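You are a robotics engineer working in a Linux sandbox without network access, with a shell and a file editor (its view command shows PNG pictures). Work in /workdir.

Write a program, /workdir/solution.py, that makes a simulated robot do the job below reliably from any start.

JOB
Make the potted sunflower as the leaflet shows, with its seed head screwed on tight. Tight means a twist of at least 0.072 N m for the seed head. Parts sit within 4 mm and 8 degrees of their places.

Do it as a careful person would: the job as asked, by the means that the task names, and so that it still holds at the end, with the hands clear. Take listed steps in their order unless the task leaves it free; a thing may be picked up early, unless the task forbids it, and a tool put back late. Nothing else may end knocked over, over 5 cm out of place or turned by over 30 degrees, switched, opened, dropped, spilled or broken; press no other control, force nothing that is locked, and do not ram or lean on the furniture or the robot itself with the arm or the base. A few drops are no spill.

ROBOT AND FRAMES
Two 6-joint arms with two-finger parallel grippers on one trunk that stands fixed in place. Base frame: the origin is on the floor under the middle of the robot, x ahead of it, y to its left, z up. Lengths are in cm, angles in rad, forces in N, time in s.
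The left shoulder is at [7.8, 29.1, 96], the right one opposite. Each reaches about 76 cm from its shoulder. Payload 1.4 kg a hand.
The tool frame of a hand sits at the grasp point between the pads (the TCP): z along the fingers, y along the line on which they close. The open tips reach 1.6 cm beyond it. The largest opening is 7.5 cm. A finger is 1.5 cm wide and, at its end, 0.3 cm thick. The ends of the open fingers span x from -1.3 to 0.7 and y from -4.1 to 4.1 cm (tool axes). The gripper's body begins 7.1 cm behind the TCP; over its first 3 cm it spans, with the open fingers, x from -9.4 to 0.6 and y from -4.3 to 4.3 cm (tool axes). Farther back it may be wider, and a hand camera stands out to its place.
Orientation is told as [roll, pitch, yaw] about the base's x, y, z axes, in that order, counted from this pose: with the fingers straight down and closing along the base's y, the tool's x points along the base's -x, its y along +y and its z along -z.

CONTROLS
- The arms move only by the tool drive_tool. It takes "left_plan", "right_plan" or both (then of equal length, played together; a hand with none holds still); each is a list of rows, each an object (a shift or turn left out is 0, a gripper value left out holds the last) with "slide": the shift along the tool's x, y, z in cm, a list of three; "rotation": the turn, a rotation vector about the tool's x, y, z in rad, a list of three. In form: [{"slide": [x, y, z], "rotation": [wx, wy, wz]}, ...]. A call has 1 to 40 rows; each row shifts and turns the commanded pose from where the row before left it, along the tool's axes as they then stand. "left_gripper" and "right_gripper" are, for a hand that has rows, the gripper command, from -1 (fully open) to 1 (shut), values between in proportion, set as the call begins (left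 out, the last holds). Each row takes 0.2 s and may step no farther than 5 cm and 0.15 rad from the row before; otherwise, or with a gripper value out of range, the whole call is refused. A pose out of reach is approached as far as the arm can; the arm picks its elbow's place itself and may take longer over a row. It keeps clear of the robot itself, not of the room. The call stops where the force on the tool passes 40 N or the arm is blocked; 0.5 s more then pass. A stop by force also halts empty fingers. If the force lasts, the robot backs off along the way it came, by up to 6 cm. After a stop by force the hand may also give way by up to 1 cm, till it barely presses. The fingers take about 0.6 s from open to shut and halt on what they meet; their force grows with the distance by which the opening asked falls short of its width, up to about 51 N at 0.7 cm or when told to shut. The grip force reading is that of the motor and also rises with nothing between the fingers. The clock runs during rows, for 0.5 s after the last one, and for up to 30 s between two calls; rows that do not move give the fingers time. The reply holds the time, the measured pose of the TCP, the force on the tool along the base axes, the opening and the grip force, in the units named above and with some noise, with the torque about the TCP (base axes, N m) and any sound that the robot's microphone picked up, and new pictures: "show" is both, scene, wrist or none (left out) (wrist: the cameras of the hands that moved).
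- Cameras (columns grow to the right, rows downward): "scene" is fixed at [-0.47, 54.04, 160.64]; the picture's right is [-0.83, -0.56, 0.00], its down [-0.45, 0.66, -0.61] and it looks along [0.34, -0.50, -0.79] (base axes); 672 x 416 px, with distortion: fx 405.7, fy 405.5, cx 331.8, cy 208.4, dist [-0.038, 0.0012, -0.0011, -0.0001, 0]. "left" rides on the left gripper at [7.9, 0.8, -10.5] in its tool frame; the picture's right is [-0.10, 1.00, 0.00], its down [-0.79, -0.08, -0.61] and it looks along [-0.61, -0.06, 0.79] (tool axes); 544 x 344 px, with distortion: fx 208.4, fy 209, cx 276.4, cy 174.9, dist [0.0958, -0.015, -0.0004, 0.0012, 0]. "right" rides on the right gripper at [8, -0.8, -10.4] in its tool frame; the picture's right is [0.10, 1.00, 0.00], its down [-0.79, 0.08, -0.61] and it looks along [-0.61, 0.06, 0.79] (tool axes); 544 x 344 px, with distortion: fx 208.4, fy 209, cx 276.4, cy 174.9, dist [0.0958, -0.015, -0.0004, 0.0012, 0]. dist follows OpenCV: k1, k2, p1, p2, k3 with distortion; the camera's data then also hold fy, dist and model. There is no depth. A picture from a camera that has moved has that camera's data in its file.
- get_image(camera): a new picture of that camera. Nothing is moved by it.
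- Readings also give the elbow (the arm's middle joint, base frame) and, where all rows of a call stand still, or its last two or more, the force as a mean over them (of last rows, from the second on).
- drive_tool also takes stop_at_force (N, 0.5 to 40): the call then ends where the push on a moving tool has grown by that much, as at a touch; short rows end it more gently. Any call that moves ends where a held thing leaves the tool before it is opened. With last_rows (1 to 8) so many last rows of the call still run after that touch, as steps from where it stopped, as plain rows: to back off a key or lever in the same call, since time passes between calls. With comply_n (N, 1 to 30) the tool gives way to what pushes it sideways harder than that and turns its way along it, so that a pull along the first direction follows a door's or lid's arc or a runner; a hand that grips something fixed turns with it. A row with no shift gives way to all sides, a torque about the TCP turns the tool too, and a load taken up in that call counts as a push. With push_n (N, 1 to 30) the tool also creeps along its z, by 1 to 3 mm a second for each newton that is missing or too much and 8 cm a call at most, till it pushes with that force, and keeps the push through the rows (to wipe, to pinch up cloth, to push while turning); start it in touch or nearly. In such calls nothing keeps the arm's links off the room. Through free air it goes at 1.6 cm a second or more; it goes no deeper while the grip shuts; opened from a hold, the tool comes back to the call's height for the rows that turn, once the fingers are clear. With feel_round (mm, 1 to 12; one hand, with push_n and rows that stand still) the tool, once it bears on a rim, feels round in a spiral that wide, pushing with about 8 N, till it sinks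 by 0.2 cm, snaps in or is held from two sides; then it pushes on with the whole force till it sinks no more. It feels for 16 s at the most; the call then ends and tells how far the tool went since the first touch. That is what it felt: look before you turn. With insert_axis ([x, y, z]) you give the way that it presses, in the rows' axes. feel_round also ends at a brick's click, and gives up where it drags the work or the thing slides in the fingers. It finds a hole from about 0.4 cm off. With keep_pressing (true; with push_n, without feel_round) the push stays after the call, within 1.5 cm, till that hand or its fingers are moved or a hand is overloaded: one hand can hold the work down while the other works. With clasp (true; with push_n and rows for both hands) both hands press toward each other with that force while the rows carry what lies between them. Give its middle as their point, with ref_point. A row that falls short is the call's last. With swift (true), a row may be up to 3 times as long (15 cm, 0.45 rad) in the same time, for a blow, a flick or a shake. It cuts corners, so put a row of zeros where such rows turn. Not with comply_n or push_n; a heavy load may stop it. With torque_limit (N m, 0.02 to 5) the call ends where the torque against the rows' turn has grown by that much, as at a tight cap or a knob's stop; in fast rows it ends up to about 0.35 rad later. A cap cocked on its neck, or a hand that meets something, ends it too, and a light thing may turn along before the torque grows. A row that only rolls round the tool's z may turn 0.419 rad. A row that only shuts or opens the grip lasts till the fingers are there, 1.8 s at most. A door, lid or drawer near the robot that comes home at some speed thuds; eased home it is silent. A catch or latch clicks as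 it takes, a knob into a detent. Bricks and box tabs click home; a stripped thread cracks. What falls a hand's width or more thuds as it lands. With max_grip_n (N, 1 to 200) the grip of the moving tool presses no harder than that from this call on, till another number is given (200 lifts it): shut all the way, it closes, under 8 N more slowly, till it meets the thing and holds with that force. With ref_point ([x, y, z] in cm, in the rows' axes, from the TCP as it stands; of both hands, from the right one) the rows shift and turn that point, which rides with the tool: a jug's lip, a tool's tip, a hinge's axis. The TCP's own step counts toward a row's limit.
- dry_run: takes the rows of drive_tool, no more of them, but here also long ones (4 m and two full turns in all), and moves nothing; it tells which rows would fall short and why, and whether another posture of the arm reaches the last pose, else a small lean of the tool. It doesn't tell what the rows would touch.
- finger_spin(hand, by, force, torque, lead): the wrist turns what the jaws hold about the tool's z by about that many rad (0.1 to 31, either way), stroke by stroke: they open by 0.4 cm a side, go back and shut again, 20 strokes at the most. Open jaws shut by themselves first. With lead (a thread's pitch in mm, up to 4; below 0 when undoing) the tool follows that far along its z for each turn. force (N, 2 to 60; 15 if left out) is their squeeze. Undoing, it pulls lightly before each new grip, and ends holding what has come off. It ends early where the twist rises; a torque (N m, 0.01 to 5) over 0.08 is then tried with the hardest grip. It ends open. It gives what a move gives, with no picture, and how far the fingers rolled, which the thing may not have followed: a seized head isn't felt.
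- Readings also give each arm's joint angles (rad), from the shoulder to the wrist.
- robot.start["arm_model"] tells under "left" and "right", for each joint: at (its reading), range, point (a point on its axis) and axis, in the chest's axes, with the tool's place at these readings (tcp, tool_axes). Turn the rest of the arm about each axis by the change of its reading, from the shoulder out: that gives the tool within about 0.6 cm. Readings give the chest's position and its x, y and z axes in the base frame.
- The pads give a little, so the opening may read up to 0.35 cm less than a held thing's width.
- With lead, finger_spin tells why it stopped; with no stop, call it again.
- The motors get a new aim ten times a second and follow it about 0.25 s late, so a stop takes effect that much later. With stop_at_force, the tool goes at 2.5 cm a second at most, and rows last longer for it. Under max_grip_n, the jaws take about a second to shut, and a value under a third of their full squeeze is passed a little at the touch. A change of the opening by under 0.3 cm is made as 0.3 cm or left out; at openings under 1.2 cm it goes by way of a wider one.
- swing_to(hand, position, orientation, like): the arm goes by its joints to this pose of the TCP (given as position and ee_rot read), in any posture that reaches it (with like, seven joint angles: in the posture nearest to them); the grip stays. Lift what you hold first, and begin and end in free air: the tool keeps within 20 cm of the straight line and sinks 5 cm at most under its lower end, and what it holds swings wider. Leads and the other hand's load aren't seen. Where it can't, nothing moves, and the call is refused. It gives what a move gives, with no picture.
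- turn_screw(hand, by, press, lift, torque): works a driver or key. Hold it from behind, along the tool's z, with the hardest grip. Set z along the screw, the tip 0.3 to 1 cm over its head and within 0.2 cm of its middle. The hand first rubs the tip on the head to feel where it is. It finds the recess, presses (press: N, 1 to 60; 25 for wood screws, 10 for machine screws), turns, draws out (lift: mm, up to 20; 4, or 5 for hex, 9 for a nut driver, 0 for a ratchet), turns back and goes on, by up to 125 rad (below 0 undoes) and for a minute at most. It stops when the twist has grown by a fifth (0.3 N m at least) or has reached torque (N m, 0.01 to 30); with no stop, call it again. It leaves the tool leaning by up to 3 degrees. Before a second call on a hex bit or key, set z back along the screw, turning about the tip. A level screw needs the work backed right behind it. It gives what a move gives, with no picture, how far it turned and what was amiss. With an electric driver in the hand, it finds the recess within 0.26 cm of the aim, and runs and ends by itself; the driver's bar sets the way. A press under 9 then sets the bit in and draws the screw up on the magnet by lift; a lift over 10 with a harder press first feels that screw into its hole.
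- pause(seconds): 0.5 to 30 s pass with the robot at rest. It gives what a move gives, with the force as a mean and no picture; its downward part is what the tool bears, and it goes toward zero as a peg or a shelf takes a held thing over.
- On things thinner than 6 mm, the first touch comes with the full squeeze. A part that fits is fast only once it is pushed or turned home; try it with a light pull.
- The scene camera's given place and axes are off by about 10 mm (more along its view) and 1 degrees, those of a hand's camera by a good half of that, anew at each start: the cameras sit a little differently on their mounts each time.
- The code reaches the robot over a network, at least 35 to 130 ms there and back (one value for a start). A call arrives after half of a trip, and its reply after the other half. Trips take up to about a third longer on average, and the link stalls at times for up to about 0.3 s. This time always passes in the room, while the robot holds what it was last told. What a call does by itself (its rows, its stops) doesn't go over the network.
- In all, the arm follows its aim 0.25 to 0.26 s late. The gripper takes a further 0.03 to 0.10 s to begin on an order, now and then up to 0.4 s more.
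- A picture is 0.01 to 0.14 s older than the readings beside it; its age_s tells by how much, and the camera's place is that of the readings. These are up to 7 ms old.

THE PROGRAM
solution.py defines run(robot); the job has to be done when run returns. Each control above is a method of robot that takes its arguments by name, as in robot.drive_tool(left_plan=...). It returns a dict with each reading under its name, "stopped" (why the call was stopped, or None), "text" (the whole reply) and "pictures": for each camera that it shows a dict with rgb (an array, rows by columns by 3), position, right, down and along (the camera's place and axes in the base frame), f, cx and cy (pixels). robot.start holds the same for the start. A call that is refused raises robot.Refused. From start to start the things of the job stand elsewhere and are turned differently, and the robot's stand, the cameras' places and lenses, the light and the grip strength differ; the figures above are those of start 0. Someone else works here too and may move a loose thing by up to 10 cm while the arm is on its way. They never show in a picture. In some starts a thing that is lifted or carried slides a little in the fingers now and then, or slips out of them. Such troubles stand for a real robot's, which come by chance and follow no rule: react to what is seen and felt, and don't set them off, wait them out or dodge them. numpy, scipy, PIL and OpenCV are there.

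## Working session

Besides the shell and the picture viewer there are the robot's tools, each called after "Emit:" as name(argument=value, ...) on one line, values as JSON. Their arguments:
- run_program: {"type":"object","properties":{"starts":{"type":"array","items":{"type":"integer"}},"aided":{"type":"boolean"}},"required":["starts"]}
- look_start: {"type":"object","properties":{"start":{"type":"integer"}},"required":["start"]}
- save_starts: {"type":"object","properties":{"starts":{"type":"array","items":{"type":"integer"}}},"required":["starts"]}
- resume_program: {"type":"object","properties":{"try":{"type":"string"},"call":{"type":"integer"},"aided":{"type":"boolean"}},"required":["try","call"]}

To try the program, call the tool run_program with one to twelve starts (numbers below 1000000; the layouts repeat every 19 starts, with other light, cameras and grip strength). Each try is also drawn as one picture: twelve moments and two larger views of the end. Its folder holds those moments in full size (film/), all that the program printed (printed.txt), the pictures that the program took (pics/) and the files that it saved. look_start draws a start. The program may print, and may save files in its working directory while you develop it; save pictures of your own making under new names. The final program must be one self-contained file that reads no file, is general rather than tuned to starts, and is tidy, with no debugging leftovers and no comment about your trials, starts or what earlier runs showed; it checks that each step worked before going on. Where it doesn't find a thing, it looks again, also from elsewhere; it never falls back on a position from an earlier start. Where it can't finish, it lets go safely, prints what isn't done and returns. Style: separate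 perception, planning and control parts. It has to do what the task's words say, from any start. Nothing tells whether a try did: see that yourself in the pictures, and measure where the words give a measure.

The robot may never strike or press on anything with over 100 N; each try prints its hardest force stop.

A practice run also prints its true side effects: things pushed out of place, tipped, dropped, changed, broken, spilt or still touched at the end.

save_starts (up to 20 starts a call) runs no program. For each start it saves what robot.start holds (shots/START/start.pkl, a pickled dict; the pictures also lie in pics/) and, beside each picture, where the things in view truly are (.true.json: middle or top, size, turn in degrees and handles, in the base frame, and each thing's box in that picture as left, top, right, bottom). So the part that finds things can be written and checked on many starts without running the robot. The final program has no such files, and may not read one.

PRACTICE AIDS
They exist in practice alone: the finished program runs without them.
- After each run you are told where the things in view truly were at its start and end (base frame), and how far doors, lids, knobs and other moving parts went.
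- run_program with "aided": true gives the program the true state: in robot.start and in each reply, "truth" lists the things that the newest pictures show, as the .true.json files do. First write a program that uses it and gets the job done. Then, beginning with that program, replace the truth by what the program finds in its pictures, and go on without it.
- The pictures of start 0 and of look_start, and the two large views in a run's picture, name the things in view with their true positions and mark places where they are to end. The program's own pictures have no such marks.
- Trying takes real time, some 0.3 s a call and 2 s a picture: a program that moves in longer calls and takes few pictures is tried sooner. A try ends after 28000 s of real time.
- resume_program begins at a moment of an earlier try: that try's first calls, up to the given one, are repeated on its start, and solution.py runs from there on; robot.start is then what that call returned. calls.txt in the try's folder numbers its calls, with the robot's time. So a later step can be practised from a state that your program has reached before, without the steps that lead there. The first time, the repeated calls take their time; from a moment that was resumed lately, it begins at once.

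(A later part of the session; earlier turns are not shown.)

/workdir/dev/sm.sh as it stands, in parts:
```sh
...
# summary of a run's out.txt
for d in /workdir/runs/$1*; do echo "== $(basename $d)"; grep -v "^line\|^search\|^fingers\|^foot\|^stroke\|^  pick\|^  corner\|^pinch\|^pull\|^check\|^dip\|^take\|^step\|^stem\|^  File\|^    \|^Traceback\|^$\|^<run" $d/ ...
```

Emit:
run_program(starts=[300,301,302,303,305,306], aided=true)

```text
start 300: the program ran to its end; ended at 313 s after 179 calls; force stops 0; side effects: none; picture: runs/045_start300/film.png
truly, at the start (base frame, cm): plaster-filled flower pot middle [51.1, -3.2, 79.4], turned -54.0 degrees; sunflower stem middle [40.3, -41.4, 85.6], turned -95.0 degrees; leaf pair middle [29.1, -42.5, 76.9], turned 164.0 degrees; calyx middle [45.3, 11.9, 76.4], turned -112.0 degrees; large petal ring middle [35.4, 34.4, 76.5], turned 147.0 degrees; small petal ring middle [45.0, -29.0, 76.6], turned 100.0 degrees; seed head middle [34.5, 8.2, 76.7], turned -46.0 degrees; petal board middle [37.3, 20.2, 75.7], turned -89.0 degrees; stem board middle [36.7, -32.1, 76.7], turned -95.0 degrees; green floral tape roll middle [56.0, 34.5, 75.6], turned -90.0 degrees; glue gun plug middle [25.8, -60.0, 60.0], turned -90.0 degrees
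truly, at the end (base frame, cm): plaster-filled flower pot middle [35.3, -6.2, 79.4], turned -56.0 degrees; sunflower stem middle [35.3, -6.2, 90.4], turned -53.0 degrees; leaf pair middle [29.1, -42.5, 76.9], turned 164.0 degrees; calyx middle [45.3, 11.9, 76.4], turned -112.0 degrees; large petal ring middle [35.4, 34.4, 76.5], turned 147.0 degrees; small petal ring middle [44.8, -29.2, 76.6], turned 92.0 degrees; seed head middle [34.5, 8.2, 76.7], turned -46.0 degrees; stem board middle [36.7, -32.1, 76.7], turned -95.0 degrees; petal board middle [37.3, 20.2, 75.7], turned -89.0 degrees; green floral tape roll middle [56.0, 34.5, 75.6], turned -90.0 degrees; spare glue stick middle [52.5, 47.0, 75.3], turned -86.0 degrees; pliers middle [59.8, 44.8, 75.8], turned -80.0 degrees
  ! TEST DROP stem 50 2 [ 40.24 -40.22  81.05]
Mishap: a part slipped out of the right hand.
END ['step 1 done: call 179 clock [313.4] cpu 10'] []

start 301: the program ran to its end; ended at 362 s after 196 calls; force stops 0; side effects: none; picture: runs/045_start301/film.png
truly, at the start (base frame, cm): plaster-filled flower pot middle [44.3, -3.9, 79.4], turned -163.0 degrees; sunflower stem middle [46.7, -36.8, 85.6], turned -84.0 degrees; leaf pair middle [38.9, -37.6, 76.9], turned 111.0 degrees; calyx middle [34.0, 11.6, 76.4], turned -174.0 degrees; large petal ring middle [34.7, 33.5, 76.6], turned -91.0 degrees; small petal ring middle [37.7, -21.4, 76.6], turned -177.0 degrees; seed head middle [27.5, 23.3, 76.7], turned 103.0 degrees; petal board middle [36.7, 19.7, 75.7], turned -85.0 degrees; stem board middle [41.3, -28.3, 76.7], turned -84.0 degrees; green floral tape roll middle [56.0, 34.5, 75.6], turned -90.0 degrees; sunflower leaflet middle [68.1, -4.4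, 87.0], turned -84.0 degrees
truly, at the end (base frame, cm): plaster-filled flower pot middle [36.3, -4.9, 79.4], turned -164.0 degrees; sunflower stem middle [36.2, -4.9, 90.4], turned -166.0 degrees; leaf pair middle [38.9, -37.6, 76.9], turned 111.0 degrees; calyx middle [34.0, 11.6, 76.4], turned -174.0 degrees; large petal ring middle [34.7, 33.5, 76.6], turned -91.0 degrees; small petal ring middle [37.7, -21.4, 76.6], turned -177.0 degrees; seed head middle [27.5, 23.3, 76.7], turned 103.0 degrees; stem board middle [41.3, -28.3, 76.7], turned -84.0 degrees; petal board middle [36.7, 19.7, 75.7], turned -85.0 degrees; green floral tape roll middle [56.0, 34.5, 75.6], turned -90.0 degrees; spare glue stick middle [52.5, 47.0, 75.3], turned -86.0 degrees; pliers middle [59.8, 44.8, 75.8], turned -80.0 degrees
  ! TEST DROP stem 50 4 [ 46.13 -33.05  81.47]
Mishap: a part slipped out of the right hand.
  ! 84 stopped in row 8 (right hand): the held thing left the tool; the commanded pose is now the measured one []
Mishap: a part slipped out of the right hand.
END ['step 1 done: call 196 clock [361.5] cpu 11'] []

start 302: the program ran to its end; ended at 561 s after 387 calls; force stops 0; side effects: none; picture: runs/045_start302/film.png
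truly, at the start (base frame, cm): plaster-filled flower pot middle [61.9, 6.1, 79.4], turned 27.0 degrees; sunflower stem middle [52.6, -31.6, 85.6], turned -86.0 degrees; leaf pair middle [39.9, -31.3, 76.9], turned -102.0 degrees; calyx middle [37.8, 32.7, 76.2], turned 50.0 degrees; large petal ring middle [51.7, 38.1, 76.7], turned -164.0 degrees; small petal ring middle [53.3, -20.3, 76.6], turned 89.0 degrees; seed head middle [55.1, 22.7, 76.7], turned -17.0 degrees; petal board middle [47.7, 29.6, 75.7], turned -93.0 degrees; stem board middle [47.5, -23.0, 76.7], turned -86.0 degrees; glue gun plug middle [35.8, -50.0, 60.0], turned -90.0 degrees; green floral tape roll middle [66.0, 44.5, 75.6], turned -90.0 degrees
truly, at the end (base frame, cm): plaster-filled flower pot middle [42.4, 0.1, 79.4], turned 30.0 degrees; sunflower stem middle [42.4, 0.1, 90.4], turned 118.0 degrees; leaf pair middle [39.9, -31.3, 76.9], turned -102.0 degrees; calyx middle [37.8, 32.7, 76.2], turned 50.0 degrees; large petal ring middle [51.7, 38.1, 76.7], turned -164.0 degrees; small petal ring middle [53.9, -20.3, 76.6], turned 90.0 degrees; seed head middle [55.1, 22.7, 76.7], turned -17.0 degrees; petal board middle [47.7, 29.6, 75.7], turned -93.0 degrees; stem board middle [47.5, -23.0, 76.7], turned -86.0 degrees
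  ! TEST DROP stem 50 3 [ 51.09 -29.33  80.3 ]
Mishap: a part slipped out of the right hand.
Mishap: the fingers could not be brought round the stem.
END ['step 1 done: call 387 clock [561.0] cpu 19'] []

start 303: the program ran to its end; ended at 884 s after 534 calls; force stops 0; side effects: none; picture: runs/045_start303/film.png
truly, at the start (base frame, cm): plaster-filled flower pot middle [49.2, 1.8, 79.4], turned 170.0 degrees; sunflower stem middle [43.7, -33.1, 85.6], turned -82.0 degrees; leaf pair middle [32.4, -36.6, 76.9], turned -48.0 degrees; calyx middle [31.3, 10.5, 76.0], turned 29.0 degrees; large petal ring middle [35.1, 40.0, 76.4], turned 107.0 degrees; small petal ring middle [47.5, -15.3, 76.3], turned -68.0 degrees; seed head middle [31.6, 22.6, 76.7], turned 24.0 degrees; petal board middle [37.3, 25.4, 75.7], turned -91.0 degrees; stem board middle [38.0, -24.9, 76.7], turned -82.0 degrees; green floral tape roll middle [56.0, 39.5, 75.6], turned -90.0 degrees; glue gun plug middle [25.8, -55.0, 60.0], turned -90.0 degrees
truly, at the end (base frame, cm): plaster-filled flower pot middle [34.5, -4.1, 79.4], turned 172.0 degrees; sunflower stem middle [47.4, -9.7, 76.0], turned 75.0 degrees; leaf pair middle [32.4, -36.6, 76.9], turned -48.0 degrees; calyx middle [31.3, 10.5, 76.0], turned 29.0 degrees; large petal ring middle [35.1, 40.0, 76.4], turned 107.0 degrees; small petal ring middle [49.3, -14.5, 76.8], turned -68.0 degrees; seed head middle [31.6, 22.6, 76.7], turned 24.0 degrees; petal board middle [37.3, 25.4, 75.7], turned -91.0 degrees; stem board middle [38.0, -24.9, 76.7], turned -82.0 degrees; green floral tape roll middle [56.0, 39.5, 75.6], turned -90.0 degrees; spare glue stick middle [52.5, 52.0, 75.3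], turned -86.0 degrees
Mishap: the plant, or what is held, is not where it should be.
  ! TEST DROP stem 57 1 [ 43.43 -32.59  80.76]
Mishap: a part slipped out of the right hand.
Mishap: the plant, or what is held, is not where it should be.
  ~ 383 heard: thud
Mishap: the stem is not where it was.
Mishap: the stem is not where it was.
Mishap: the stem is not where it was.
Mishap: the stem is not where it was.
Mishap: the stem is not where it was.
END <run_path>.Trouble: it kept going wrong with the stem ['olution.py", line 2244, in run', 'ion.py", line 2137, in persist']
END ['step 0 done: call 22 clock [27.1] cpu 8'] []

start 305: the program ran to its end; ended at 889 s after 555 calls; force stops 0; side effects: none; picture: runs/045_start305/film.png
truly, at the start (base frame, cm): plaster-filled flower pot middle [55.5, 7.5, 79.4], turned 14.0 degrees; leaf pair middle [39.2, -27.3, 76.7], turned -59.0 degrees; calyx middle [37.2, 34.0, 76.2], turned 30.0 degrees; large petal ring middle [50.3, 32.1, 76.7], turned 103.0 degrees; small petal ring middle [53.9, -18.3, 76.6], turned 0.0 degrees; seed head middle [37.2, 18.7, 76.6], turned -43.0 degrees; petal board middle [47.3, 30.4, 75.7], turned -90.0 degrees; glue gun plug middle [35.8, -50.0, 60.0], turned -90.0 degrees; stem board middle [49.1, -16.3, 76.7], turned -87.0 degrees
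truly, at the end (base frame, cm): plaster-filled flower pot middle [43.1, 4.6, 79.4], turned 16.0 degrees; sunflower stem middle [43.1, 4.6, 90.4], turned 102.0 degrees; leaf pair middle [39.2, -27.3, 76.7], turned -60.0 degrees; calyx middle [37.2, 34.0, 76.2], turned 30.0 degrees; large petal ring middle [50.3, 32.1, 76.7], turned 103.0 degrees; small petal ring middle [54.0, -18.5, 76.6], turned 6.0 degrees; seed head middle [37.2, 18.7, 76.6], turned -43.0 degrees; petal board middle [47.3, 30.4, 75.7], turned -90.0 degrees; stem board middle [49.1, -16.3, 76.7], turned -87.0 degrees
  ! TEST DROP stem 50 4 [ 52.13 -21.17  80.29]
Mishap: a part slipped out of the right hand.
Mishap: a pose is out of the right arm's reach.
Mishap: the fingers could not be brought round the stem.
Mishap: the fingers could not be brought round the stem.
Mishap: neither hand can take the stem to its seat.
Mishap: the right arm has no room where it is needed.
END ['step 1 done: call 555 clock [888.7] cpu 34'] []

start 306: the program ran to its end; ended at 541 s after 371 calls; force stops 0; side effects: none; picture: runs/045_start306/film.png
truly, at the start (base frame, cm): plaster-filled flower pot middle [42.7, -10.3, 79.4], turned -105.0 degrees; sunflower stem middle [37.7, -43.9, 85.6], turned -102.0 degrees; leaf pair middle [27.6, -27.8, 76.9], turned 61.0 degrees; calyx middle [37.1, 10.6, 76.4], turned -87.0 degrees; large petal ring middle [34.5, 30.5, 76.6], turned -123.0 degrees; small petal ring middle [42.2, -36.3, 76.6], turned 1.0 degrees; seed head middle [27.9, 3.7, 76.4], turned -139.0 degrees; petal board middle [32.2, 18.9, 75.7], turned -87.0 degrees; stem board middle [35.1, -34.2, 76.7], turned -102.0 degrees; green floral tape roll middle [51.0,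 29.5, 75.6], turned -90.0 degrees; glue gun plug middle [20.8, -65.0, 60.0], turned -90.0 degrees; tan rubber band middle [60.1, -60.1, 75.1]; sunflower leaflet middle [63.3, -9.9, 87.0], turned -86.0 degrees
truly, at the end (base frame, cm): plaster-filled flower pot middle [34.5, -6.4, 79.4], turned -105.0 degrees; sunflower stem middle [34.5, -6.4, 90.4], turned -109.0 degrees; leaf pair middle [27.6, -27.8, 76.9], turned 61.0 degrees; calyx middle [37.1, 10.6, 76.4], turned -87.0 degrees; large petal ring middle [34.5, 30.5, 76.6], turned -123.0 degrees; small petal ring middle [42.4, -36.2, 76.6], turned 0.0 degrees; seed head middle [27.9, 3.7, 76.4], turned -139.0 degrees; stem board middle [35.1, -34.2, 76.7], turned -102.0 degrees; petal board middle [32.2, 18.9, 75.7], turned -87.0 degrees; spare glue stick middle [47.5, 42.0, 75.3], turned -86.0 degrees; green floral tape roll middle [51.0, 29.5, 75.6], turned -90.0 degrees; pliers middle [54.8, 39.8, 75.8], turned -80.0 degrees
  ! TEST DROP stem 50 1 [ 37.17 -43.15  81.  ]
Mishap: a part slipped out of the right hand.
Mishap: the plant, or what is held, is not where it should be.
END ['step 1 done: call 371 clock [540.6] cpu 18'] []
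```

```bash
cd /workdir/runs; for s in 301 302 303 305 306; do echo == $s; sed -n '/TEST DROP/,$p' 045_start$s/out.txt | awk '/^line/{n++; last=$0; next} {if(n) print "    (" n " lines) " last; n=0; print}' | grep -v "^search\|^  File\|^    [a-zA-Z~^.]\|^     \|^  lifted\|^check\|^Trace\|^$\|^  corner" | cut -c1-100 | head -44; done
```

```text
== 301
  ! TEST DROP stem 50 4 [ 46.13 -33.05  81.47]
Mishap: a part slipped out of the right hand.
take stem right 4.5 1.4
    (2 lines) line side 79 [ 0.08 -0.13  1.22]
  pick 2 [ 0.11 -0.16  0.1 ] [-1.1  1.1  2.3]
  ! 84 stopped in row 8 (right hand): the held thing left the tool; the commanded pose is now the me
Mishap: a part slipped out of the right hand.
take stem right 4.5 1.4
    (2 lines) line side 110 [-0.11  0.06  1.52]
  pick 2 [ 0.   -0.01  0.47] [-0.8  1.5  5.2]
  pick 2 [ 0.03 -0.4   0.04] [-1.5  0.6 -1.8]
    (3 lines) line 147 [0.05 0.05] 0.96 [-0.   -0.01 -0.  ]
dip 2.500000000000001 [ 0.15 -0.02  2.39] [-3.   0.3  4.3]
    (6 lines) line 181 [-0.01  0.02] 0.98 [-0.01 -0.    0.01]
dip 2.500000000000001 [ 0.14 -0.03  1.66] [-1.6  1.6  0.9]
stem 0.0 [-0.02 -0.06  0.34] [ 0. -0.] [ 1.1 -1.4  0.6]
step 1 done: call 196 clock [361.5] cpu 11
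== 302
  ! TEST DROP stem 50 3 [ 51.09 -29.33  80.3 ]
Mishap: a part slipped out of the right hand.
aside stem right -inf 0.022194909655235406 [ 39.34 -20.02  76.6 ] [0.77 0.64 0.  ]
    (4 lines) line side 83 [-0.2  -0.14  0.34]
  pick 4 [-0.28 -0.09  0.24] [-1.6 -0.5  1.1]
take stem right 6.1 1.4
    (14 lines) line 133 [0.07 0.31] 1.66 [ 0.03 -0.14 -0.03]
Mishap: the fingers could not be brought round the stem.
take stem right 6.0 1.4
    (3 lines) line 163 [-0.08  0.1 ] 0.59 [ 0.03 -0.04 -0.01]
  pick 3 [-0.1   0.04  0.23] [-0.3 -0.4  0.7]
  pick 2 [ 0.25 -0.23 -0.  ] [-1.7  1.6  0. ]
    (3 lines) line 196 [ 0.07 -0.06] 1.04 [-0.01 -0.02 -0.  ]
dip 2.500000000000001 [0.05 0.02 2.64] [-1.6  1.1  1.9]
    (4 lines) line 212 [ 0.02 -0.09] 0.75 [-0.01 -0.01 -0.  ]
dip 2.500000000000001 [0.07 0.02 2.63] [-3.   2.3  4.6]
    (4 lines) line 236 [-0.01  0.01] 0.89 [-0.01  0.   -0.  ]
dip 2.500000000000001 [0.08 0.01 2.57] [-2.7  2.6  4.4]
    (5 lines) line 256 [0.07 0.09] 0.68 [-0.01 -0.01 -0.  ]
dip 2.500000000000001 [ 0.12 -0.02  2.67] [-3.1  2.1  4.7]
    (3 lines) line 276 [-0.03 -0.07] 0.95 [-0.01 -0.    0.01]
dip 2.500000000000001 [ 0.09 -0.02  2.5 ] [-2.   2.7  4.4]
    (4 lines) line 300 [0.05 0.04] 0.91 [-0.01 -0.01  0.01]
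dip 2.500000000000001 [ 0.05 -0.1   2.5 ] [-3.1  2.1  5.1]
    (9 lines) line 372 [ 0.11 -0.07] 1.06 [-0.   -0.01  0.03]
dip 2.500000000000001 [-0.03 -0.09  1.88] [ 0.2  0.5 -0.1]
stem 0.0 [-0.03  0.02  0.42] [ 0.02 -0.  ] [ 0.9 -2.  -0.7]
step 1 done: call 387 clock [561.0] cpu 19
== 303
  ! TEST DROP stem 57 1 [ 43.43 -32.59  80.76]
Mishap: a part slipped out of the right hand.
take stem right 4.8 1.4
    (2 lines) line side 86 [-0.   -0.01  1.46]
  pick 2 [ 0.13  0.08 -0.11] [-0.4 -0.3  1.7]
  pick 2 [ 0.04  0.07 -0.23] [-2.3  0.5 -0.5]
    (4 lines) line 124 [0.07 0.05] 0.67 [-0.01 -0.01 -0.02]
dip 2.500000000000001 [ 0.3  -0.23  3.15] [-3.5  3.2  7.2]
    (4 lines) line 141 [-0.    0.07] 0.63 [-0. -0.  0.]
dip 2.500000000000001 [-0.2   0.03  2.82] [-3.3  2.3  5.9]
    (3 lines) line 156 [-0.05 -0.07] 1.03 [-0.01  0.   -0.01]
dip 2.500000000000001 [-0.01  0.05  2.84] [-2.5  2.4  6.9]
    (4 lines) line 174 [-0.05  0.01] 0.79 [ 0.01 -0.    0.01]
dip 2.500000000000001 [-0.04  0.03  2.8 ] [-4.1  1.4  6. ]
    (4 lines) line 195 [0.06 0.02] 0.69 [ 0.   -0.01  0.01]
dip 2.500000000000001 [ 0.08 -0.04  2.63] [-4.   2.5  6.1]
    (3 lines) line 212 [ 0.09 -0.04] 0.83 [-0.01 -0.02  0.01]
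dip 2.500000000000001 [0.01 0.09 2.67] [-2.1  2.6  4.8]
    (4 lines) line 234 [ 0.03 -0.01] 0.61 [-0.   -0.01  0.01]
dip 2.500000000000001 [0.03 0.1  2.72] [-2.8  2.1  6.3]
    (7 lines) line 285 [0.09 0.02] 0.56 [-0.02 -0.02  0.01]
dip 2.500000000000001 [0.02 0.07 2.7 ] [-2.7  3.4  5.5]
    (5 lines) line 311 [-0.01  0.04] 0.67 [ 0.01  0.   -0.01]
dip 2.500000000000001 [ 0.11 -0.    2.72] [-3.3  2.6  5.7]
    (5 lines) line 333 [-0.06 -0.04] 0.7 [-0.03 -0.01  0.01]
dip 2.500000000000001 [0.11 0.06 2.77] [-2.6  3.7  5.6]
    (4 lines) line 355 [0.06 0.04] 0.61 [-0.01 -0.02  0.01]
dip 2.500000000000001 [ 0.05 -0.    2.49] [-3.4  1.4  4.4]
  wide 369 0.2 0.2
Mishap: the plant, or what is held, is not where it should be.
  ~ 383 heard: thud
pinch [(array([2.9, 9.7, 1.4]), array([36.5 ,  0.64, 78.08])), (array([ 3.8, -3.3, -2. ]), array([37
pull to [33.98 -4.26 75.  ]
take stem left 5.7 0.8
Mishap: the stem is not where it was.
take stem right 4.3 1.4
    (2 lines) line 427 [0.05 0.05] 1.4 [ 0.   -0.03 -0.  ]
  pick 2 [-0.02 -0.06  0.19] [ 0.2 -0.5  0.5]
Mishap: the stem is not where it was.
take stem right 4.4 1.4
    (3 lines) line 460 [-0.1   0.05] 1.04 [ 0.01 -0.01 -0.  ]
  pick 3 [ 0.04 -0.17  0.14] [ 0.4 -0.2  1.3]
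Mishap: the stem is not where it was.
take stem right 4.4 1.4
== 305
  ! TEST DROP stem 50 4 [ 52.13 -21.17  80.29]
Mishap: a part slipped out of the right hand.
aside stem right -inf 0.586150368238537 [ 42.   -18.76  76.6 ] [ 0.47  0.88 -0.  ]
    (2 lines) line 79 [-0.49 -0.38] 1.13 [-0.03  0.06 -0.  ]
Mishap: a pose is out of the right arm's reach.
aside stem right -inf 0.7502169008832889 [ 42.   -18.76  76.6 ] [ 0.47  0.88 -0.  ]
    (14 lines) line 140 [0.2  0.08] 0.74 [ 0.08 -0.07 -0.02]
Mishap: the fingers could not be brought round the stem.
aside stem right -inf 0.7484899460103862 [ 42.   -18.76  76.6 ] [ 0.47  0.88 -0.  ]
    (14 lines) line 203 [-0.08 -0.39] 0.45 [-0.03 -0.09  0.02]
Mishap: the fingers could not be brought round the stem.
Mishap: neither hand can take the stem to its seat.
aside stem right -inf 0.45249735512606826 [ 42.   -18.76  76.6 ] [0.47 0.88 0.  ]
    (3 lines) line 254 [ 0.07 -0.09] 0.88 [-0.02  0.02 -0.01]
  pick 3 [ 0.24  0.2  -0.27] [-1.9  0.5  0.5]
take stem right 5.2 1.4
    (5 lines) line 278 [-0.02 -0.03] 0.71 [0. 0. 0.]
  pick 5 [-0.03 -0.1   0.15] [-1.5 -0.9  0.5]
Mishap: the right arm has no room where it is needed.
aside stem left -inf -1.101070605284576 [39.41 26.15 76.6 ] [ 0.87 -0.49 -0.  ]
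    (7 lines) line 328 [-0.08 -0.05] 0.94 [0. 0. 0.]
  pick 7 [-0.22 -0.29  0.35] [-0.7  1.5  3.7]
take stem left 6.1 1.4
    (9 lines) line 368 [-0.09  0.01] 1.04 [ 0.01 -0.02  0.01]
  pick 9 [ 0.11 -0.42  0.71] [-1.3 -0.4  6.5]
  pick 2 [-0.01 -0.25 -0.14] [-2.2 -2.  -0.1]
    (4 lines) line 403 [-0.01  0.  ] 0.95 [ 0.01 -0.01  0.  ]
dip 2.500000000000001 [-0.01 -0.2   2.57] [-1.8 -2.2  3.7]
    (2 lines) line 415 [-0.01 -0.  ] 0.71 [ 0.02 -0.02 -0.  ]
dip 2.500000000000001 [0.24 0.13 3.02] [-2.8 -3.1  4.1]
    (4 lines) line 435 [ 0.  -0.1] 0.83 [-0.01  0.01 -0.  ]
dip 2.500000000000001 [ 0.08 -0.19  2.5 ] [-2.1 -2.6  2.9]
    (4 lines) line 456 [-0.05  0.04] 0.53 [ 0.02 -0.01 -0.02]
dip 2.500000000000001 [ 0.13 -0.16  2.67] [-1.7 -3.4  2.8]
    (7 lines) line 496 [ 0.08 -0.01] 0.86 [-0.01 -0.01  0.01]
dip 2.500000000000001 [ 0.02 -0.13  2.56] [-1.7 -1.4  2.7]
    (6 lines) line 537 [0.03 0.1 ] 0.6 [ 0.01 -0.01  0.01]
dip 2.500000000000001 [ 0.13 -0.08  1.91] [0.2 0.1 1. ]
stem 0.0 [ 0.02 -0.15  0.52] [0.01 0.02] [ 1.6  2.3 -0.9]
stem 0.0 [ 0.   -0.14  0.26] [-0.    0.01] [0.8 1.1 3.2]
step 1 done: call 555 clock [888.7] cpu 34
== 306
  ! TEST DROP stem 50 1 [ 37.17 -43.15  81.  ]
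Mishap: a part slipped out of the right hand.
aside stem right -inf 0.2562232568562761 [ 32.39 -34.62  76.6 ] [0.5  0.87 0.  ]
    (5 lines) line side 85 [-0.21 -0.22  1.63]
  pick 5 [ 0.39 -0.08 -0.24] [ 0.1 -0.2 -0.4]
take stem right 5.5 1.4
    (12 lines) line side 122 [-0.09 -0.32  1.96]
  pick 12 [0.32 0.15 0.76] [ 0.8  1.2 13.8]
  pick 2 [ 0.05 -0.34  0.23] [-0.1 -0.4  0.5]
    (4 lines) line 160 [-0.02 -0.  ] 0.8 [-0.01 -0.02 -0.01]
dip 2.500000000000001 [ 0.15 -0.03  2.51] [-1.4  2.8  4.2]
    (4 lines) line 182 [-0.04 -0.02] 0.59 [-0.01 -0.01 -0.  ]
dip 2.500000000000001 [ 0.2  -0.14  2.67] [-2.3  1.5  4.6]
    (2 lines) line 192 [-0.07 -0.03] 1.0 [-0.01  0.   -0.01]
dip 2.500000000000001 [ 0.15 -0.06  2.64] [-2.3  1.5  3.3]
    (4 lines) line 212 [-0.06  0.06] 0.89 [-0.01  0.   -0.01]
dip 2.500000000000001 [ 0.16 -0.17  2.73] [-1.9  1.6  3.8]
    (9 lines) line 285 [ 0.11 -0.05] 0.65 [-0.03 -0.01 -0.01]
dip 2.500000000000001 [ 0.11 -0.08  2.69] [-1.8  2.   3.8]
    (4 lines) line 311 [ 0.03 -0.01] 0.82 [-0.01 -0.01  0.02]
dip 2.500000000000001 [ 0.13 -0.05  2.68] [-1.6  1.6  4.5]
    (1 lines) line 318 [-0.14  0.01] 0.38 [-0.03 -0.03  0.13]
  wide 321 0.2 0.2
Mishap: the plant, or what is held, is not where it should be.
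  wide 338 0.54 0.58
    (1 lines) line 338 [ 0.36 -0.7 ] 1.73 [-0.04 -0.01 -0.01]
  wide 341 0.51 0.48
    (3 lines) line 349 [0.04 0.03] 0.74 [-0.02 -0.01  0.  ]
dip 2.500000000000001 [0.13 0.03 1.75] [-2.   2.1  3.6]
stem 0.0 [ 0.03 -0.07  0.74] [-0.01  0.01] [ 1.4 -0.5 -0.1]
stem 0.0 [ 0.   -0.07  0.09] [0.01 0.01] [-1.4  1.   3.7]
step 1 done: call 371 clock [540.6] cpu 18
```

```bash
cd /workdir/dev; ls; wc -l p*.py; cat build.py; cat ed.py; cat sm.sh
```

```text
bak1
bak2
bak4
bak5
bak6
bak7
bak8
base0.py
base1.py
base2.py
build.py
cal.py
cal2.pkl
cal2.py
cal3.py
cam.py
cam0.pkl
cam14.pkl
cam6.pkl
cam9.pkl
e1.py
ed.py
final_043.py
fing.py
fitkin.py
kin0.py
lib.py
o1
o1.txt
o2
o2.txt
old_tmp.py
ortho.py
p0_head.py
p2_shapes.py
p3_vision.py
p4_scene.py
p5_control.py
p6_plan.py
p7_hands.py
p8_job.py
reg.py
reg2.py
reg3.py
replay.py
res.py
sfm.py
shim.py
shp.py
sm.sh
t.py
t1.py
t2.py
t_creep.py
tile.py
x1.py
x2.py
x3.py
x4.py
x5.py
x_cal.py
x_drop.py
x_drop2.py
x_drop3.py
x_r1.py
   181 p0_head.py
    37 p2_shapes.py
   191 p3_vision.py
   277 p4_scene.py
   276 p5_control.py
   516 p6_plan.py
   293 p7_hands.py
   385 p8_job.py
  2156 total
"""build.py [final] [stop=N] [resume=RUN:STEP[:FIRST]] [extra=file]"""
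import sys,glob,pickle,base64,zlib,os
d=os.path.dirname(os.path.abspath(__file__))
o=dict(a.split('=') if '=' in a else (a,1) for a in sys.argv[1:])
s='\n\n'.join(open(f).read().rstrip('\n')+'\n' for f in sorted(glob.glob(d+'/p[0-9]_*.py')))
if 'final' in o:
    s=''.join(l for l in s.splitlines(True) if not l.rstrip().endswith('# dbg'))
    print('long lines',[i+1 for i,l in enumerate(s.splitlines()) if len(l)>120])
else:
    s+=open(d+'/shim.py').read()+'_STOP=%s\n'%o.get('stop',99); r=None
    if 'resume' in o:
        run,step,*first=o['resume'].split(':'); run=sorted(glob.glob(d+'/../runs/'+run+'*'),key=len)[0]
        n,data=pickle.load(open(run+'/log.pkl','rb'))['ckpt'][int(step) if step!='end' else step]
        r=(int(first[0] if first else step),n,base64.b64encode(zlib.compress(data)).decode()); print('resume try',os.path.basename(run),'call',n)
    s+='_RESUME=%r\n'%(r,)
    if 'extra' in o: s+=open(d+'/'+o['extra']).read()
compile(s,'solution.py','exec'); open(d+'/../solution.py','w').write(s); print(s.count('\n'),'lines')
def sub(f,a,b):
    f={'0':'p0_head.py','2':'p2_shapes.py','3':'p3_vision.py','4':'p4_scene.py','5':'p5_control.py','6':'p6_plan.py','7':'p7_hands.py','8':'p8_job.py'}.get(str(f),f)
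    s=open(f).read(); assert s.count(a)==1,(f,s.count(a),a); open(f,'w').write(s.replace(a,b))
def cut(f,a,b,new=''):
    f={'0':'p0_head.py','2':'p2_shapes.py','3':'p3_vision.py','4':'p4_scene.py','5':'p5_control.py','6':'p6_plan.py','7':'p7_hands.py','8':'p8_job.py'}.get(str(f),f)
    s=open(f).read(); assert s.count(a)==1,(f,s.count(a),a); i=s.index(a); j=s.index(b,i); open(f,'w').write(s[:i]+new+s[j:])
#!/bin/bash
# summary of a run's out.txt
for d in /workdir/runs/$1*; do echo "== $(basename $d)"; grep -v "^line\|^search\|^fingers\|^foot\|^stroke\|^  pick\|^  corner\|^pinch\|^pull\|^check\|^dip\|^take\|^step\|^stem\|^  File\|^    \|^Traceback\|^$\|^<run" $d/out.txt | cut -c1-130; echo "dips $(grep -c '^dip' $d/out.txt) lines $(grep -c '^line' $d/out.txt) $(grep '^step' $d/out.txt | awk '{printf "%s ", $5}')"; done
```

```bash
cd /workdir/dev; cat p8_job.py
```

```text
# ==================================================================================== job

# places to look from: reach, azimuth, height, pitch, swivel
AT_WALL = ((32, 0.0, 104, 0.95, 0.45), (32, 0.0, 104, 0.95, -0.2))
SURVEY = ((24, 0.0, 100, 0.0, 0.0), (27, 0.65, 100, 0.15, 0.0), (34, 0.55, 100, 0.55, -0.55),
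          (28, -0.25, 99, 0.4, 0.65))
ELSEWHERE = ((32, -0.5, 100, 0.35, 0.0), (42, 0.0, 100, 0.6, 0.0), (46, 0.3, 102, 0.8, 0.5),
             (22, 0.9, 98, -0.1, 0.3), (40, 1.0, 98, 0.3, 0.0))
PINCH_DEPTH = 2.8       # how far each fingertip is sent into the pot's side; the arms' give turns it into force
HANDY = 3.3             # the merit under which a part may better be moved aside first
TURNING_SQUEEZE = 7.0   # N
SCREWED_DOWN = 0.27     # how far over its seat the seed head may seem to be when it comes tight
TIGHT = 0.12            # N m; the twist to be felt, with a margin over the 0.072 asked for


class Job(Hands):
    """The steps of the leaflet, each with its checks."""

    def tour(self, places, opening):
        """Takes a picture with both hands from each of these places."""
        views = []
        if any(abs(arm.opening - opening) > 0.2 for arm in self.body.arms):
            self.body.set_opening({arm: opening for arm in self.body.arms})
        for place in places:
            self.body.travel({arm: [arm.joints_for(station(arm, *place))] for arm in self.body.arms})
            views += self.look_both().values()
        return views

    def calibrate(self, places):
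        """Calibrates both arms by their fingers, the boards and the pot.

        Gives the pictures from these places, or None if those things were not clearly seen.
        """
        arms, scene = self.body.arms, self.scene
        close_views = self.tour(AT_WALL, FULL_OPENING) + self.tour(AT_WALL[-1:], 0.0)
        views = self.tour(places, 0.0)
        if not all([calibrate_fingers(arm, [view for view in close_views + views if view.arm is arm]) for arm in arms]):
            return None
        calibrate_arms(arms, views)
        boards, pot = calibrate_arms(arms, views), search(POT, views, scene.may_hold)
        if boards is None or pot is None:
            return None
        scene.boards, scene.seen[POT] = list(boards), pot
        return views

    def survey(self):
        """Looks over the bench and finds all things."""
        body, scene = self.body, self.scene
        for arm in body.arms:
            if arm.pose[2, 3] < 98:
                body.slide(arm, hand_frame([*arm.pose[:2, 3], 100], 0.0, 0.35), 2.0)
        views = self.calibrate(SURVEY) or self.calibrate(ELSEWHERE[:2] + SURVEY) or self.calibrate(SURVEY[::-1])
        if not views:
            raise Trouble("the fingers, the boards and the pot were not all clearly seen")
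        scene.keep_off_leaflet()
        places = list(ELSEWHERE)
        for kind in [kind for kind in SEATS if not self.seek(kind, views)]:
            self.find(kind, views, places)
        if STEM in scene.seen and stands(STEM, scene.seen[STEM].pose):
            scene.fixtures.append((scene.seen[STEM].pose, (1.1, 1.1), 0.0, 2.7))

    def seek(self, kind, views):
        """Searches the pictures for a loose thing and notes where it is; tells whether it was found."""
        scene = self.scene
        if kind is not POT:
            for view in views:
                view.hide(inverse(view.camera) @ scene.seen[POT].pose, POT.pieces)
        sighting = search(kind, views, scene.may_hold)
        if sighting and kind is POT:
            scene.move_plant(sighting.point - scene.seen[POT].point)
        elif sighting:
            scene.seen[kind] = sighting
            scene.settle(kind)
        return sighting is not None

    def find(self, kind, views, places):
        """Looks for a loose thing over the whole bench, from more and more places; tells whether it was found."""
        while len(views) < 3 or not self.seek(kind, views):
            if not places:
                return False
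            place = places.pop(0)
            for arm in self.body.arms:
                q, room, _ = self.planner.rate(arm, station(arm, *place)[None])
                if room[0] > 2 and arm not in self.scene.held:
                    self.go(arm, q[0])
                    views.append(self.body.look(arm))
        return True

    def clear_hands(self):
        """Takes both hands home.  A part that is on the plant is left there; any other stays in the hand."""
        scene = self.scene
        for arm in sorted(self.body.arms, key=lambda arm: self.planner.clearance(arm, arm.q[None])[0]):
            slipped = arm.held_width is None and scene.held.pop(arm, None)  # it may still be caught in the fingers
            cramped = self.planner.clearance(arm, arm.q[None])[0] < 1.5
            if arm in scene.held and not scene.on_plant(scene.held[arm][0], scene.carried(arm)):
                self.shift(arm, 2.0 * cramped * UP)
            elif arm in scene.held or cramped or slipped:
                self.let_go(arm)
            self.rest(arm)

    def face_plant(self, kind):
        """Brings both cameras to see the plant where this part belongs."""
        point = self.scene.seen[POT].point + (STEM_SEAT + (8 if kind is STEM else (SEATS[kind] + STEM_LENGTH) / 2)) * UP
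        for arm in self.body.arms:
            self.watch(self.body.other(arm), point, 0.25)

    def take_stock(self, kind):
        """After a mishap: finds the pot, the plant and this part anew."""
        scene, arms = self.scene, self.body.arms
        self.clear_hands()
        views, places = [], list(SURVEY + ELSEWHERE)
        if not self.find(POT, views, places):
            raise Trouble("the pot is nowhere to be seen")
        before = None if kind in scene.built else scene.seen.pop(kind, None)
        known = kind in scene.built or scene.held or self.find(kind, views, [])
        self.rest(*arms)
        if scene.built or not known:
            self.face_plant(kind)
            close_views = self.sight()
            known = known or self.see_on_plant(kind, close_views)
            self.rest(*arms)
        if not (known or self.find(kind, views, places)):
            raise Trouble(f"the {kind.name} is nowhere to be seen")
        now = scene.seen.get(kind)
        if before and now and length(now.point - before.point) < 1 and angle_between(now.axis, before.axis) < 0.2:
            now.pose = frame(turn_onto(now.axis, before.axis) @ now.pose[:3, :3], now.point)
        self.rest(*arms)

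    def measure_pot(self):
        """Measures the pot and the yaw of its square hole from close by."""
        views = []
        for arm in self.body.arms:
            if arm not in self.scene.held:
                self.go(arm, self.planner.overlook(arm, self.scene.seen[POT].point + SOIL_HEIGHT * UP, 19))
                views.append(self.body.look(arm))
                self.rest(arm)
        pot = measure(POT, views, self.scene.seen[POT].pose, doubt(2, 0.3, 0.005, 0.005), (30, 20, 12, 8, 5, 3))
        if pot.support < SURE:
            raise Trouble("the pot is not where it should be")
        tries = [measure(POT_HOLE, views, upright(pot.point, yaw), doubt(0.3, 0.3, 0.005, 0.2), (4, 3, 2, 2))
                 for yaw in np.arange(4) * np.pi / 8]
        best = max(tries, key=lambda sighting: sighting.support)
        self.scene.seen[POT] = Sighting(upright([*best.point[:2], TABLE], yaw_of(best.pose)), best.covariance)

    def pull_pot(self, pull, pinches):
        """Draws the pot along between the fingertips of both hands."""
        body, scene = self.body, self.scene

        def poses(shift, out):
            return {arm: shifted(pinch, scene.seen[POT].point + shift + [0, arm.side * out, 0])
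                    for arm, pinch in pinches.items()}

        def slide(starts, goals, free):
            body.drive({arm: arm.joints_for(between(starts[arm], goals[arm], 0.6)) for arm in goals}, free)

        for arm, ready in poses(0, 2.2).items():
            self.go_to(arm, ready)
        self.sight()
        drawn = pull + 0.6 * unit(pull)
        slide({arm: arm.pose for arm in pinches}, poses(0, -PINCH_DEPTH), False)
        slide(poses(0, -PINCH_DEPTH), poses(drawn, -PINCH_DEPTH), False)
        print("pinch", [(arm.force, arm.pose[:3, 3]) for arm in pinches])  # dbg
        slide({arm: arm.pose for arm in pinches}, poses(drawn + UP, 3.0), True)
        scene.move_plant(pull)
        print("pull to", scene.seen[POT].point)  # dbg
        self.rest(*body.arms)

    def fetch_pot(self, kind):
        """Brings the pot, if need be, to where both arms reach over the top of the stem."""
        scene, planner = self.scene, self.planner
        if not (scene.held or scene.built and planner.reach_to(scene.seen[POT].point) < 51):
            pull, pinches = planner.pull()
            if length(pull) > 1.5:
                self.pull_pot(pull, pinches)
                if scene.built:
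                    self.take_stock(kind)
        if not scene.built:
            self.measure_pot()

    def take(self, kind):
        """Picks up a part so that it can be carried to its seat, after laying it elsewhere if that takes it."""
        planner, scene = self.planner, self.scene
        merit, arm, grip = planner.way_to_seat(kind, scene.seen[kind].pose)
        if merit < HANDY and not scene.on_plant(kind, scene.seen[kind].pose):
            other_merit, mover, first_grip, pose = planner.way_aside(kind)
            if other_merit + 1.5 > merit:
                print("aside", kind.name, mover.name, merit, other_merit, pose[:3, 3], pose[:3, 2])  # dbg
                self.grasp(mover, kind, first_grip)
                self.lift_off(mover)
                self.set_down(mover, pose @ inverse(scene.held[mover][1]))
                scene.settle(kind)
                merit, arm, grip = planner.way_to_seat(kind, scene.seen[kind].pose)
        if arm is None:
            raise Trouble(f"neither hand can take the {kind.name} to its seat")
        print("take", kind.name, arm.name, round(merit, 1), round(np.arccos(-grip[2, 2]), 2))  # dbg
        self.grasp(arm, kind, grip)
        if not scene.on_plant(kind, scene.carried(arm)):
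            self.lift_off(arm)
        return arm

    def present(self, arm, kind):
        """Holds a part over the plant, and brings the other hand's camera to watch."""
        planner, scene = self.planner, self.scene
        grip, yaw, points = inverse(scene.held[arm][1]), yaw_of(scene.carried(arm)), planner.seat_track(kind)
        if not scene.on_plant(kind, scene.carried(arm)):
            yaw, merit = planner.carrying(arm, kind, grip)
            if not np.isfinite(merit):
                self.put_away(arm)
                raise Trouble(f"the {kind.name} could not be carried to its seat as it was held")
            self.go_to(arm, upright(points[0], yaw) @ grip)
        track = [upright(point, yaw) @ grip for point in points]
        if kind is SEED_HEAD:
            track += [upright(points[1], yaw) @ grip for yaw in planner.sweep(arm, grip, points[1])[::3]]
        self.watch(arm, points[0] - (1 if kind is STEM else 2) * UP, 0.5 if kind is STEM else 0.1, track)

    def find_hole(self, arm):
        """Sets the stem's square foot into the pot's hole; after a fall the foot may be turned any way in the hand."""
        lead_in = entry_height(STEM) - 0.3
        for _ in range(4):
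            if self.height_of(arm, STEM) < lead_in - 0.4 or self.enter(arm, STEM, lead_in, 0.09):
                return
            self.scene.held[arm] = STEM, self.scene.held[arm][1] @ upright(0.0, np.pi / 6)
            self.rest(self.body.other(arm))
            self.present(arm, STEM)
        raise Trouble("the stem would not go in")

    def plant_stem(self, arm):
        """Works the stem's foot into the pot's hole and down to the bottom."""
        self.find_hole(arm)
        twists, before = [0.0, 0.09, -0.18, 0.27, -0.36, 0.47, -0.58, 0.29], np.inf
        while twists:
            height = self.height_of(arm, STEM)
            if height < 0.45:
                return
            twist = twists.pop(0) if height > before - 0.3 else 0.0
            self.place(arm, STEM, max(height - 1.3, -0.3), twist)
            self.sight()
            before = height
            print("stem", twist, apply(inverse(self.scene.mate(STEM)), self.scene.carried(arm)[:3, 3]), self.scene.carried(arm)[:2, 2], arm.force)  # dbg

    def thread_on(self, arm, kind):
        """Passes a part's bore over the stem's tip, and for the leaves over its shoulder, down toward the seat."""
        steps = {STEM_LENGTH: 0.15, STEM_SHOULDER: 0.055} if kind is LEAVES else {STEM_LENGTH: 0.05}
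        for step, within in steps.items():
            if step < STEM_LENGTH and self.height_of(arm, kind) > step + 1:
                self.place(arm, kind, step + 0.7)
            if self.height_of(arm, kind) > step - 0.25 and not self.enter(arm, kind, step, within):
                raise Trouble(f"the {kind.name} would not go on the stem")
        if kind is SEED_HEAD:
            self.start_thread(arm)
        else:
            self.place(arm, kind, SEATS[kind] + (1.6 if kind is LEAVES else 0.2))

    def start_thread(self, arm):
        """Turns the seed head onto its thread as far as the hand goes."""
        head, stem = self.scene.carried(arm), self.scene.seen[STEM]
        centre = np.r_[(stem.point + head[:3, 3])[:2] / 2, head[2, 3] - 0.1]
        grip = inverse(upright(head[:3, 3], yaw_of(head))) @ arm.pose
        yaws = self.planner.sweep(arm, grip, centre)
        if len(yaws):
            start = yaws.mean() + wrap(yaw_of(head) - yaws.mean())
            self.swing(arm, grip, centre, start, min(yaws[-1], start))

    def seated(self, kind):
        """Whether a part was last seen down on its seat; for the seed head, on its thread."""
        room = {SEED_HEAD: THREAD_START - SEATS[SEED_HEAD] + 0.25, LEAVES: 0.7}.get(kind, 0.35)
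        seen = self.scene.seen[kind]
        if np.isfinite(self.scene.over_seat(kind, seen.pose)): print("check", kind.name, round(self.scene.over_seat(kind, seen.pose), 2), round(seen.tilt, 3))  # dbg
        return self.scene.over_seat(kind, seen.pose) < room and seen.tilt < 0.14

    def add(self, kind):
        """Puts one part in its place."""
        scene = self.scene
        if not (kind in scene.seen or scene.held):
            raise Trouble(f"the {kind.name} was not seen")
        if scene.held or not self.seated(kind):
            if scene.held or not scene.on_plant(kind, scene.seen[kind].pose):
                self.fetch_pot(kind)
            arm = next(iter(scene.held)) if scene.held else self.take(kind)
            if kind is STEM and inverse(scene.held[arm][1])[2, 3] < STEM_FLANGE:
                arm = self.pass_on(arm)
            self.present(arm, kind)
            self.plant_stem(arm) if kind is STEM else self.thread_on(arm, kind)
            yaw = yaw_of(inverse(scene.mate(kind)) @ scene.carried(arm))
            self.let_go(arm)
            if not (self.see_on_plant(kind, self.look_both(), yaw) and self.seated(kind)):
                raise Trouble(f"the {kind.name} is not seen on its seat")
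            self.rest(arm, self.body.other(arm))
        scene.built.append(kind)

    def tighten(self, kind):
        """Screws the seed head down, stroke by stroke, till the twist is felt."""
        body, scene, planner = self.body, self.scene, self.planner
        self.fetch_pot(kind)
        centre = scene.seen[kind].point
        grips = [shifted(grip_frame(kind, 0.0, pitch), -0.3 * UP) for pitch in (0.5, 0.6)]
        yaws, arm, grip = max(((planner.sweep(arm, grip, centre), arm, grip) for grip in grips for arm in body.arms),
                              key=lambda way: len(way[0]) - 0.01 * length(way[1].base - centre))
        if len(yaws) < 5:
            raise Trouble("neither hand has room to turn the seed head")
        body.set_opening({arm: 5.5})
        self.go_to(arm, upright(centre + 3 * UP, yaws.mean()) @ grip)
        self.watch(arm, centre, 0.1, [upright(centre, yaw) @ grip for yaw in yaws[::3]])
        self.sight()
        body.slide(arm, upright(scene.seen[kind].point + UP, yaws.mean()) @ grip, 0.5)
        self.swing(arm, grip, scene.seen[kind].point + 0.6 * UP, yaws.mean(), yaws[0], free=True)
        marks, free_twists = np.linspace(yaws[0], yaws[-1], 5), []
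        for _ in range(int(40 / (yaws[0] - yaws[-1]))):
            for _ in range(4):
                self.sight()
                centre = scene.seen[kind].point
                goal = upright(centre, yaws[0]) @ grip
                miss = goal[:3, 3] - arm.pose[:3, 3]
                if length(miss[:2]) < 0.4 and abs(miss[2]) < 0.25:
                    break
                body.slide(arm, goal, 0.5)
            body.set_opening({arm: 0.0}, TURNING_SQUEEZE)
            down = scene.over_seat(kind, scene.seen[kind].pose) < SCREWED_DOWN
            row = []  # dbg
            for start, end in zip(marks, marks[1:]):
                self.swing(arm, grip, centre - 0.15 * UP, start, end)
                friction = np.clip(np.median(free_twists), 0, 0.2) if len(free_twists) > 3 else 0.05
                row.append(arm.moment[2])  # dbg
                if down and arm.moment[2] - friction > 0.75 * TIGHT and body.feel(arm, 5)[1, 2] - friction > TIGHT:
                    print("tight", np.array(row), friction, scene.over_seat(kind, scene.seen[kind].pose))  # dbg
                    self.let_go(arm)
                    self.sight()
                    self.rest(arm, body.other(arm))
                    return
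                free_twists.append(arm.moment[2])
            print("stroke", miss, np.array(row), arm.opening, round(scene.over_seat(kind, scene.seen[kind].pose), 2))  # dbg
            body.ease(arm)
            body.set_opening({arm: 5.5})
            self.swing(arm, grip, centre, yaws[-1], yaws[0], free=True)
        raise Trouble("the seed head did not come tight")

    def inspect(self):
        """Checks, by the last look at the finished plant, that every part sits in its place."""
        for kind in SEATS:
            if not self.seated(kind):
                raise Trouble(f"the {kind.name} does not seem to sit in its place")

    def persist(self, step, kind):
        """Does a step with a part; after a mishap it takes stock and tries again, at times with a new grip."""
        for attempt in range(8):
            try:
                if attempt:
                    self.take_stock(kind)
                if attempt in (3, 6) and self.scene.held:
                    self.put_away(*self.scene.held)
                return step(kind)
            except MISHAPS as trouble:
                print(f"Mishap: {trouble}.")
        raise Trouble(f"it kept going wrong with the {kind.name}")

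    def stand_down(self):
        """Lays down what is held and takes the hands clear."""
        for _ in range(3):
            try:
                self.clear_hands()
                for arm in list(self.scene.held):
                    self.put_away(arm)
                return
            except MISHAPS as trouble:
                print(f"The hands are not clear yet: {trouble}.")

    def steps(self):
        steps = {"finding the things": self.survey}
        steps.update({f"fitting the {kind.name}": partial(self.persist, self.add, kind) for kind in SEATS})
        steps["screwing the seed head tight"] = partial(self.persist, self.tighten, SEED_HEAD)
        steps["the last check"] = self.inspect
        return steps


def run(robot):
    job = Job(robot)
    steps = job.steps()
    for count, step in enumerate(steps.values()):
        try:
            step()
        except Exception as trouble:  # whatever went wrong, the hands must let go safely
            job.stand_down()
            print(f"Stopped: {trouble}. Not done: {', '.join(list(steps)[count:])}.")
            return
    print("The sunflower is built and its seed head is tight.")
```

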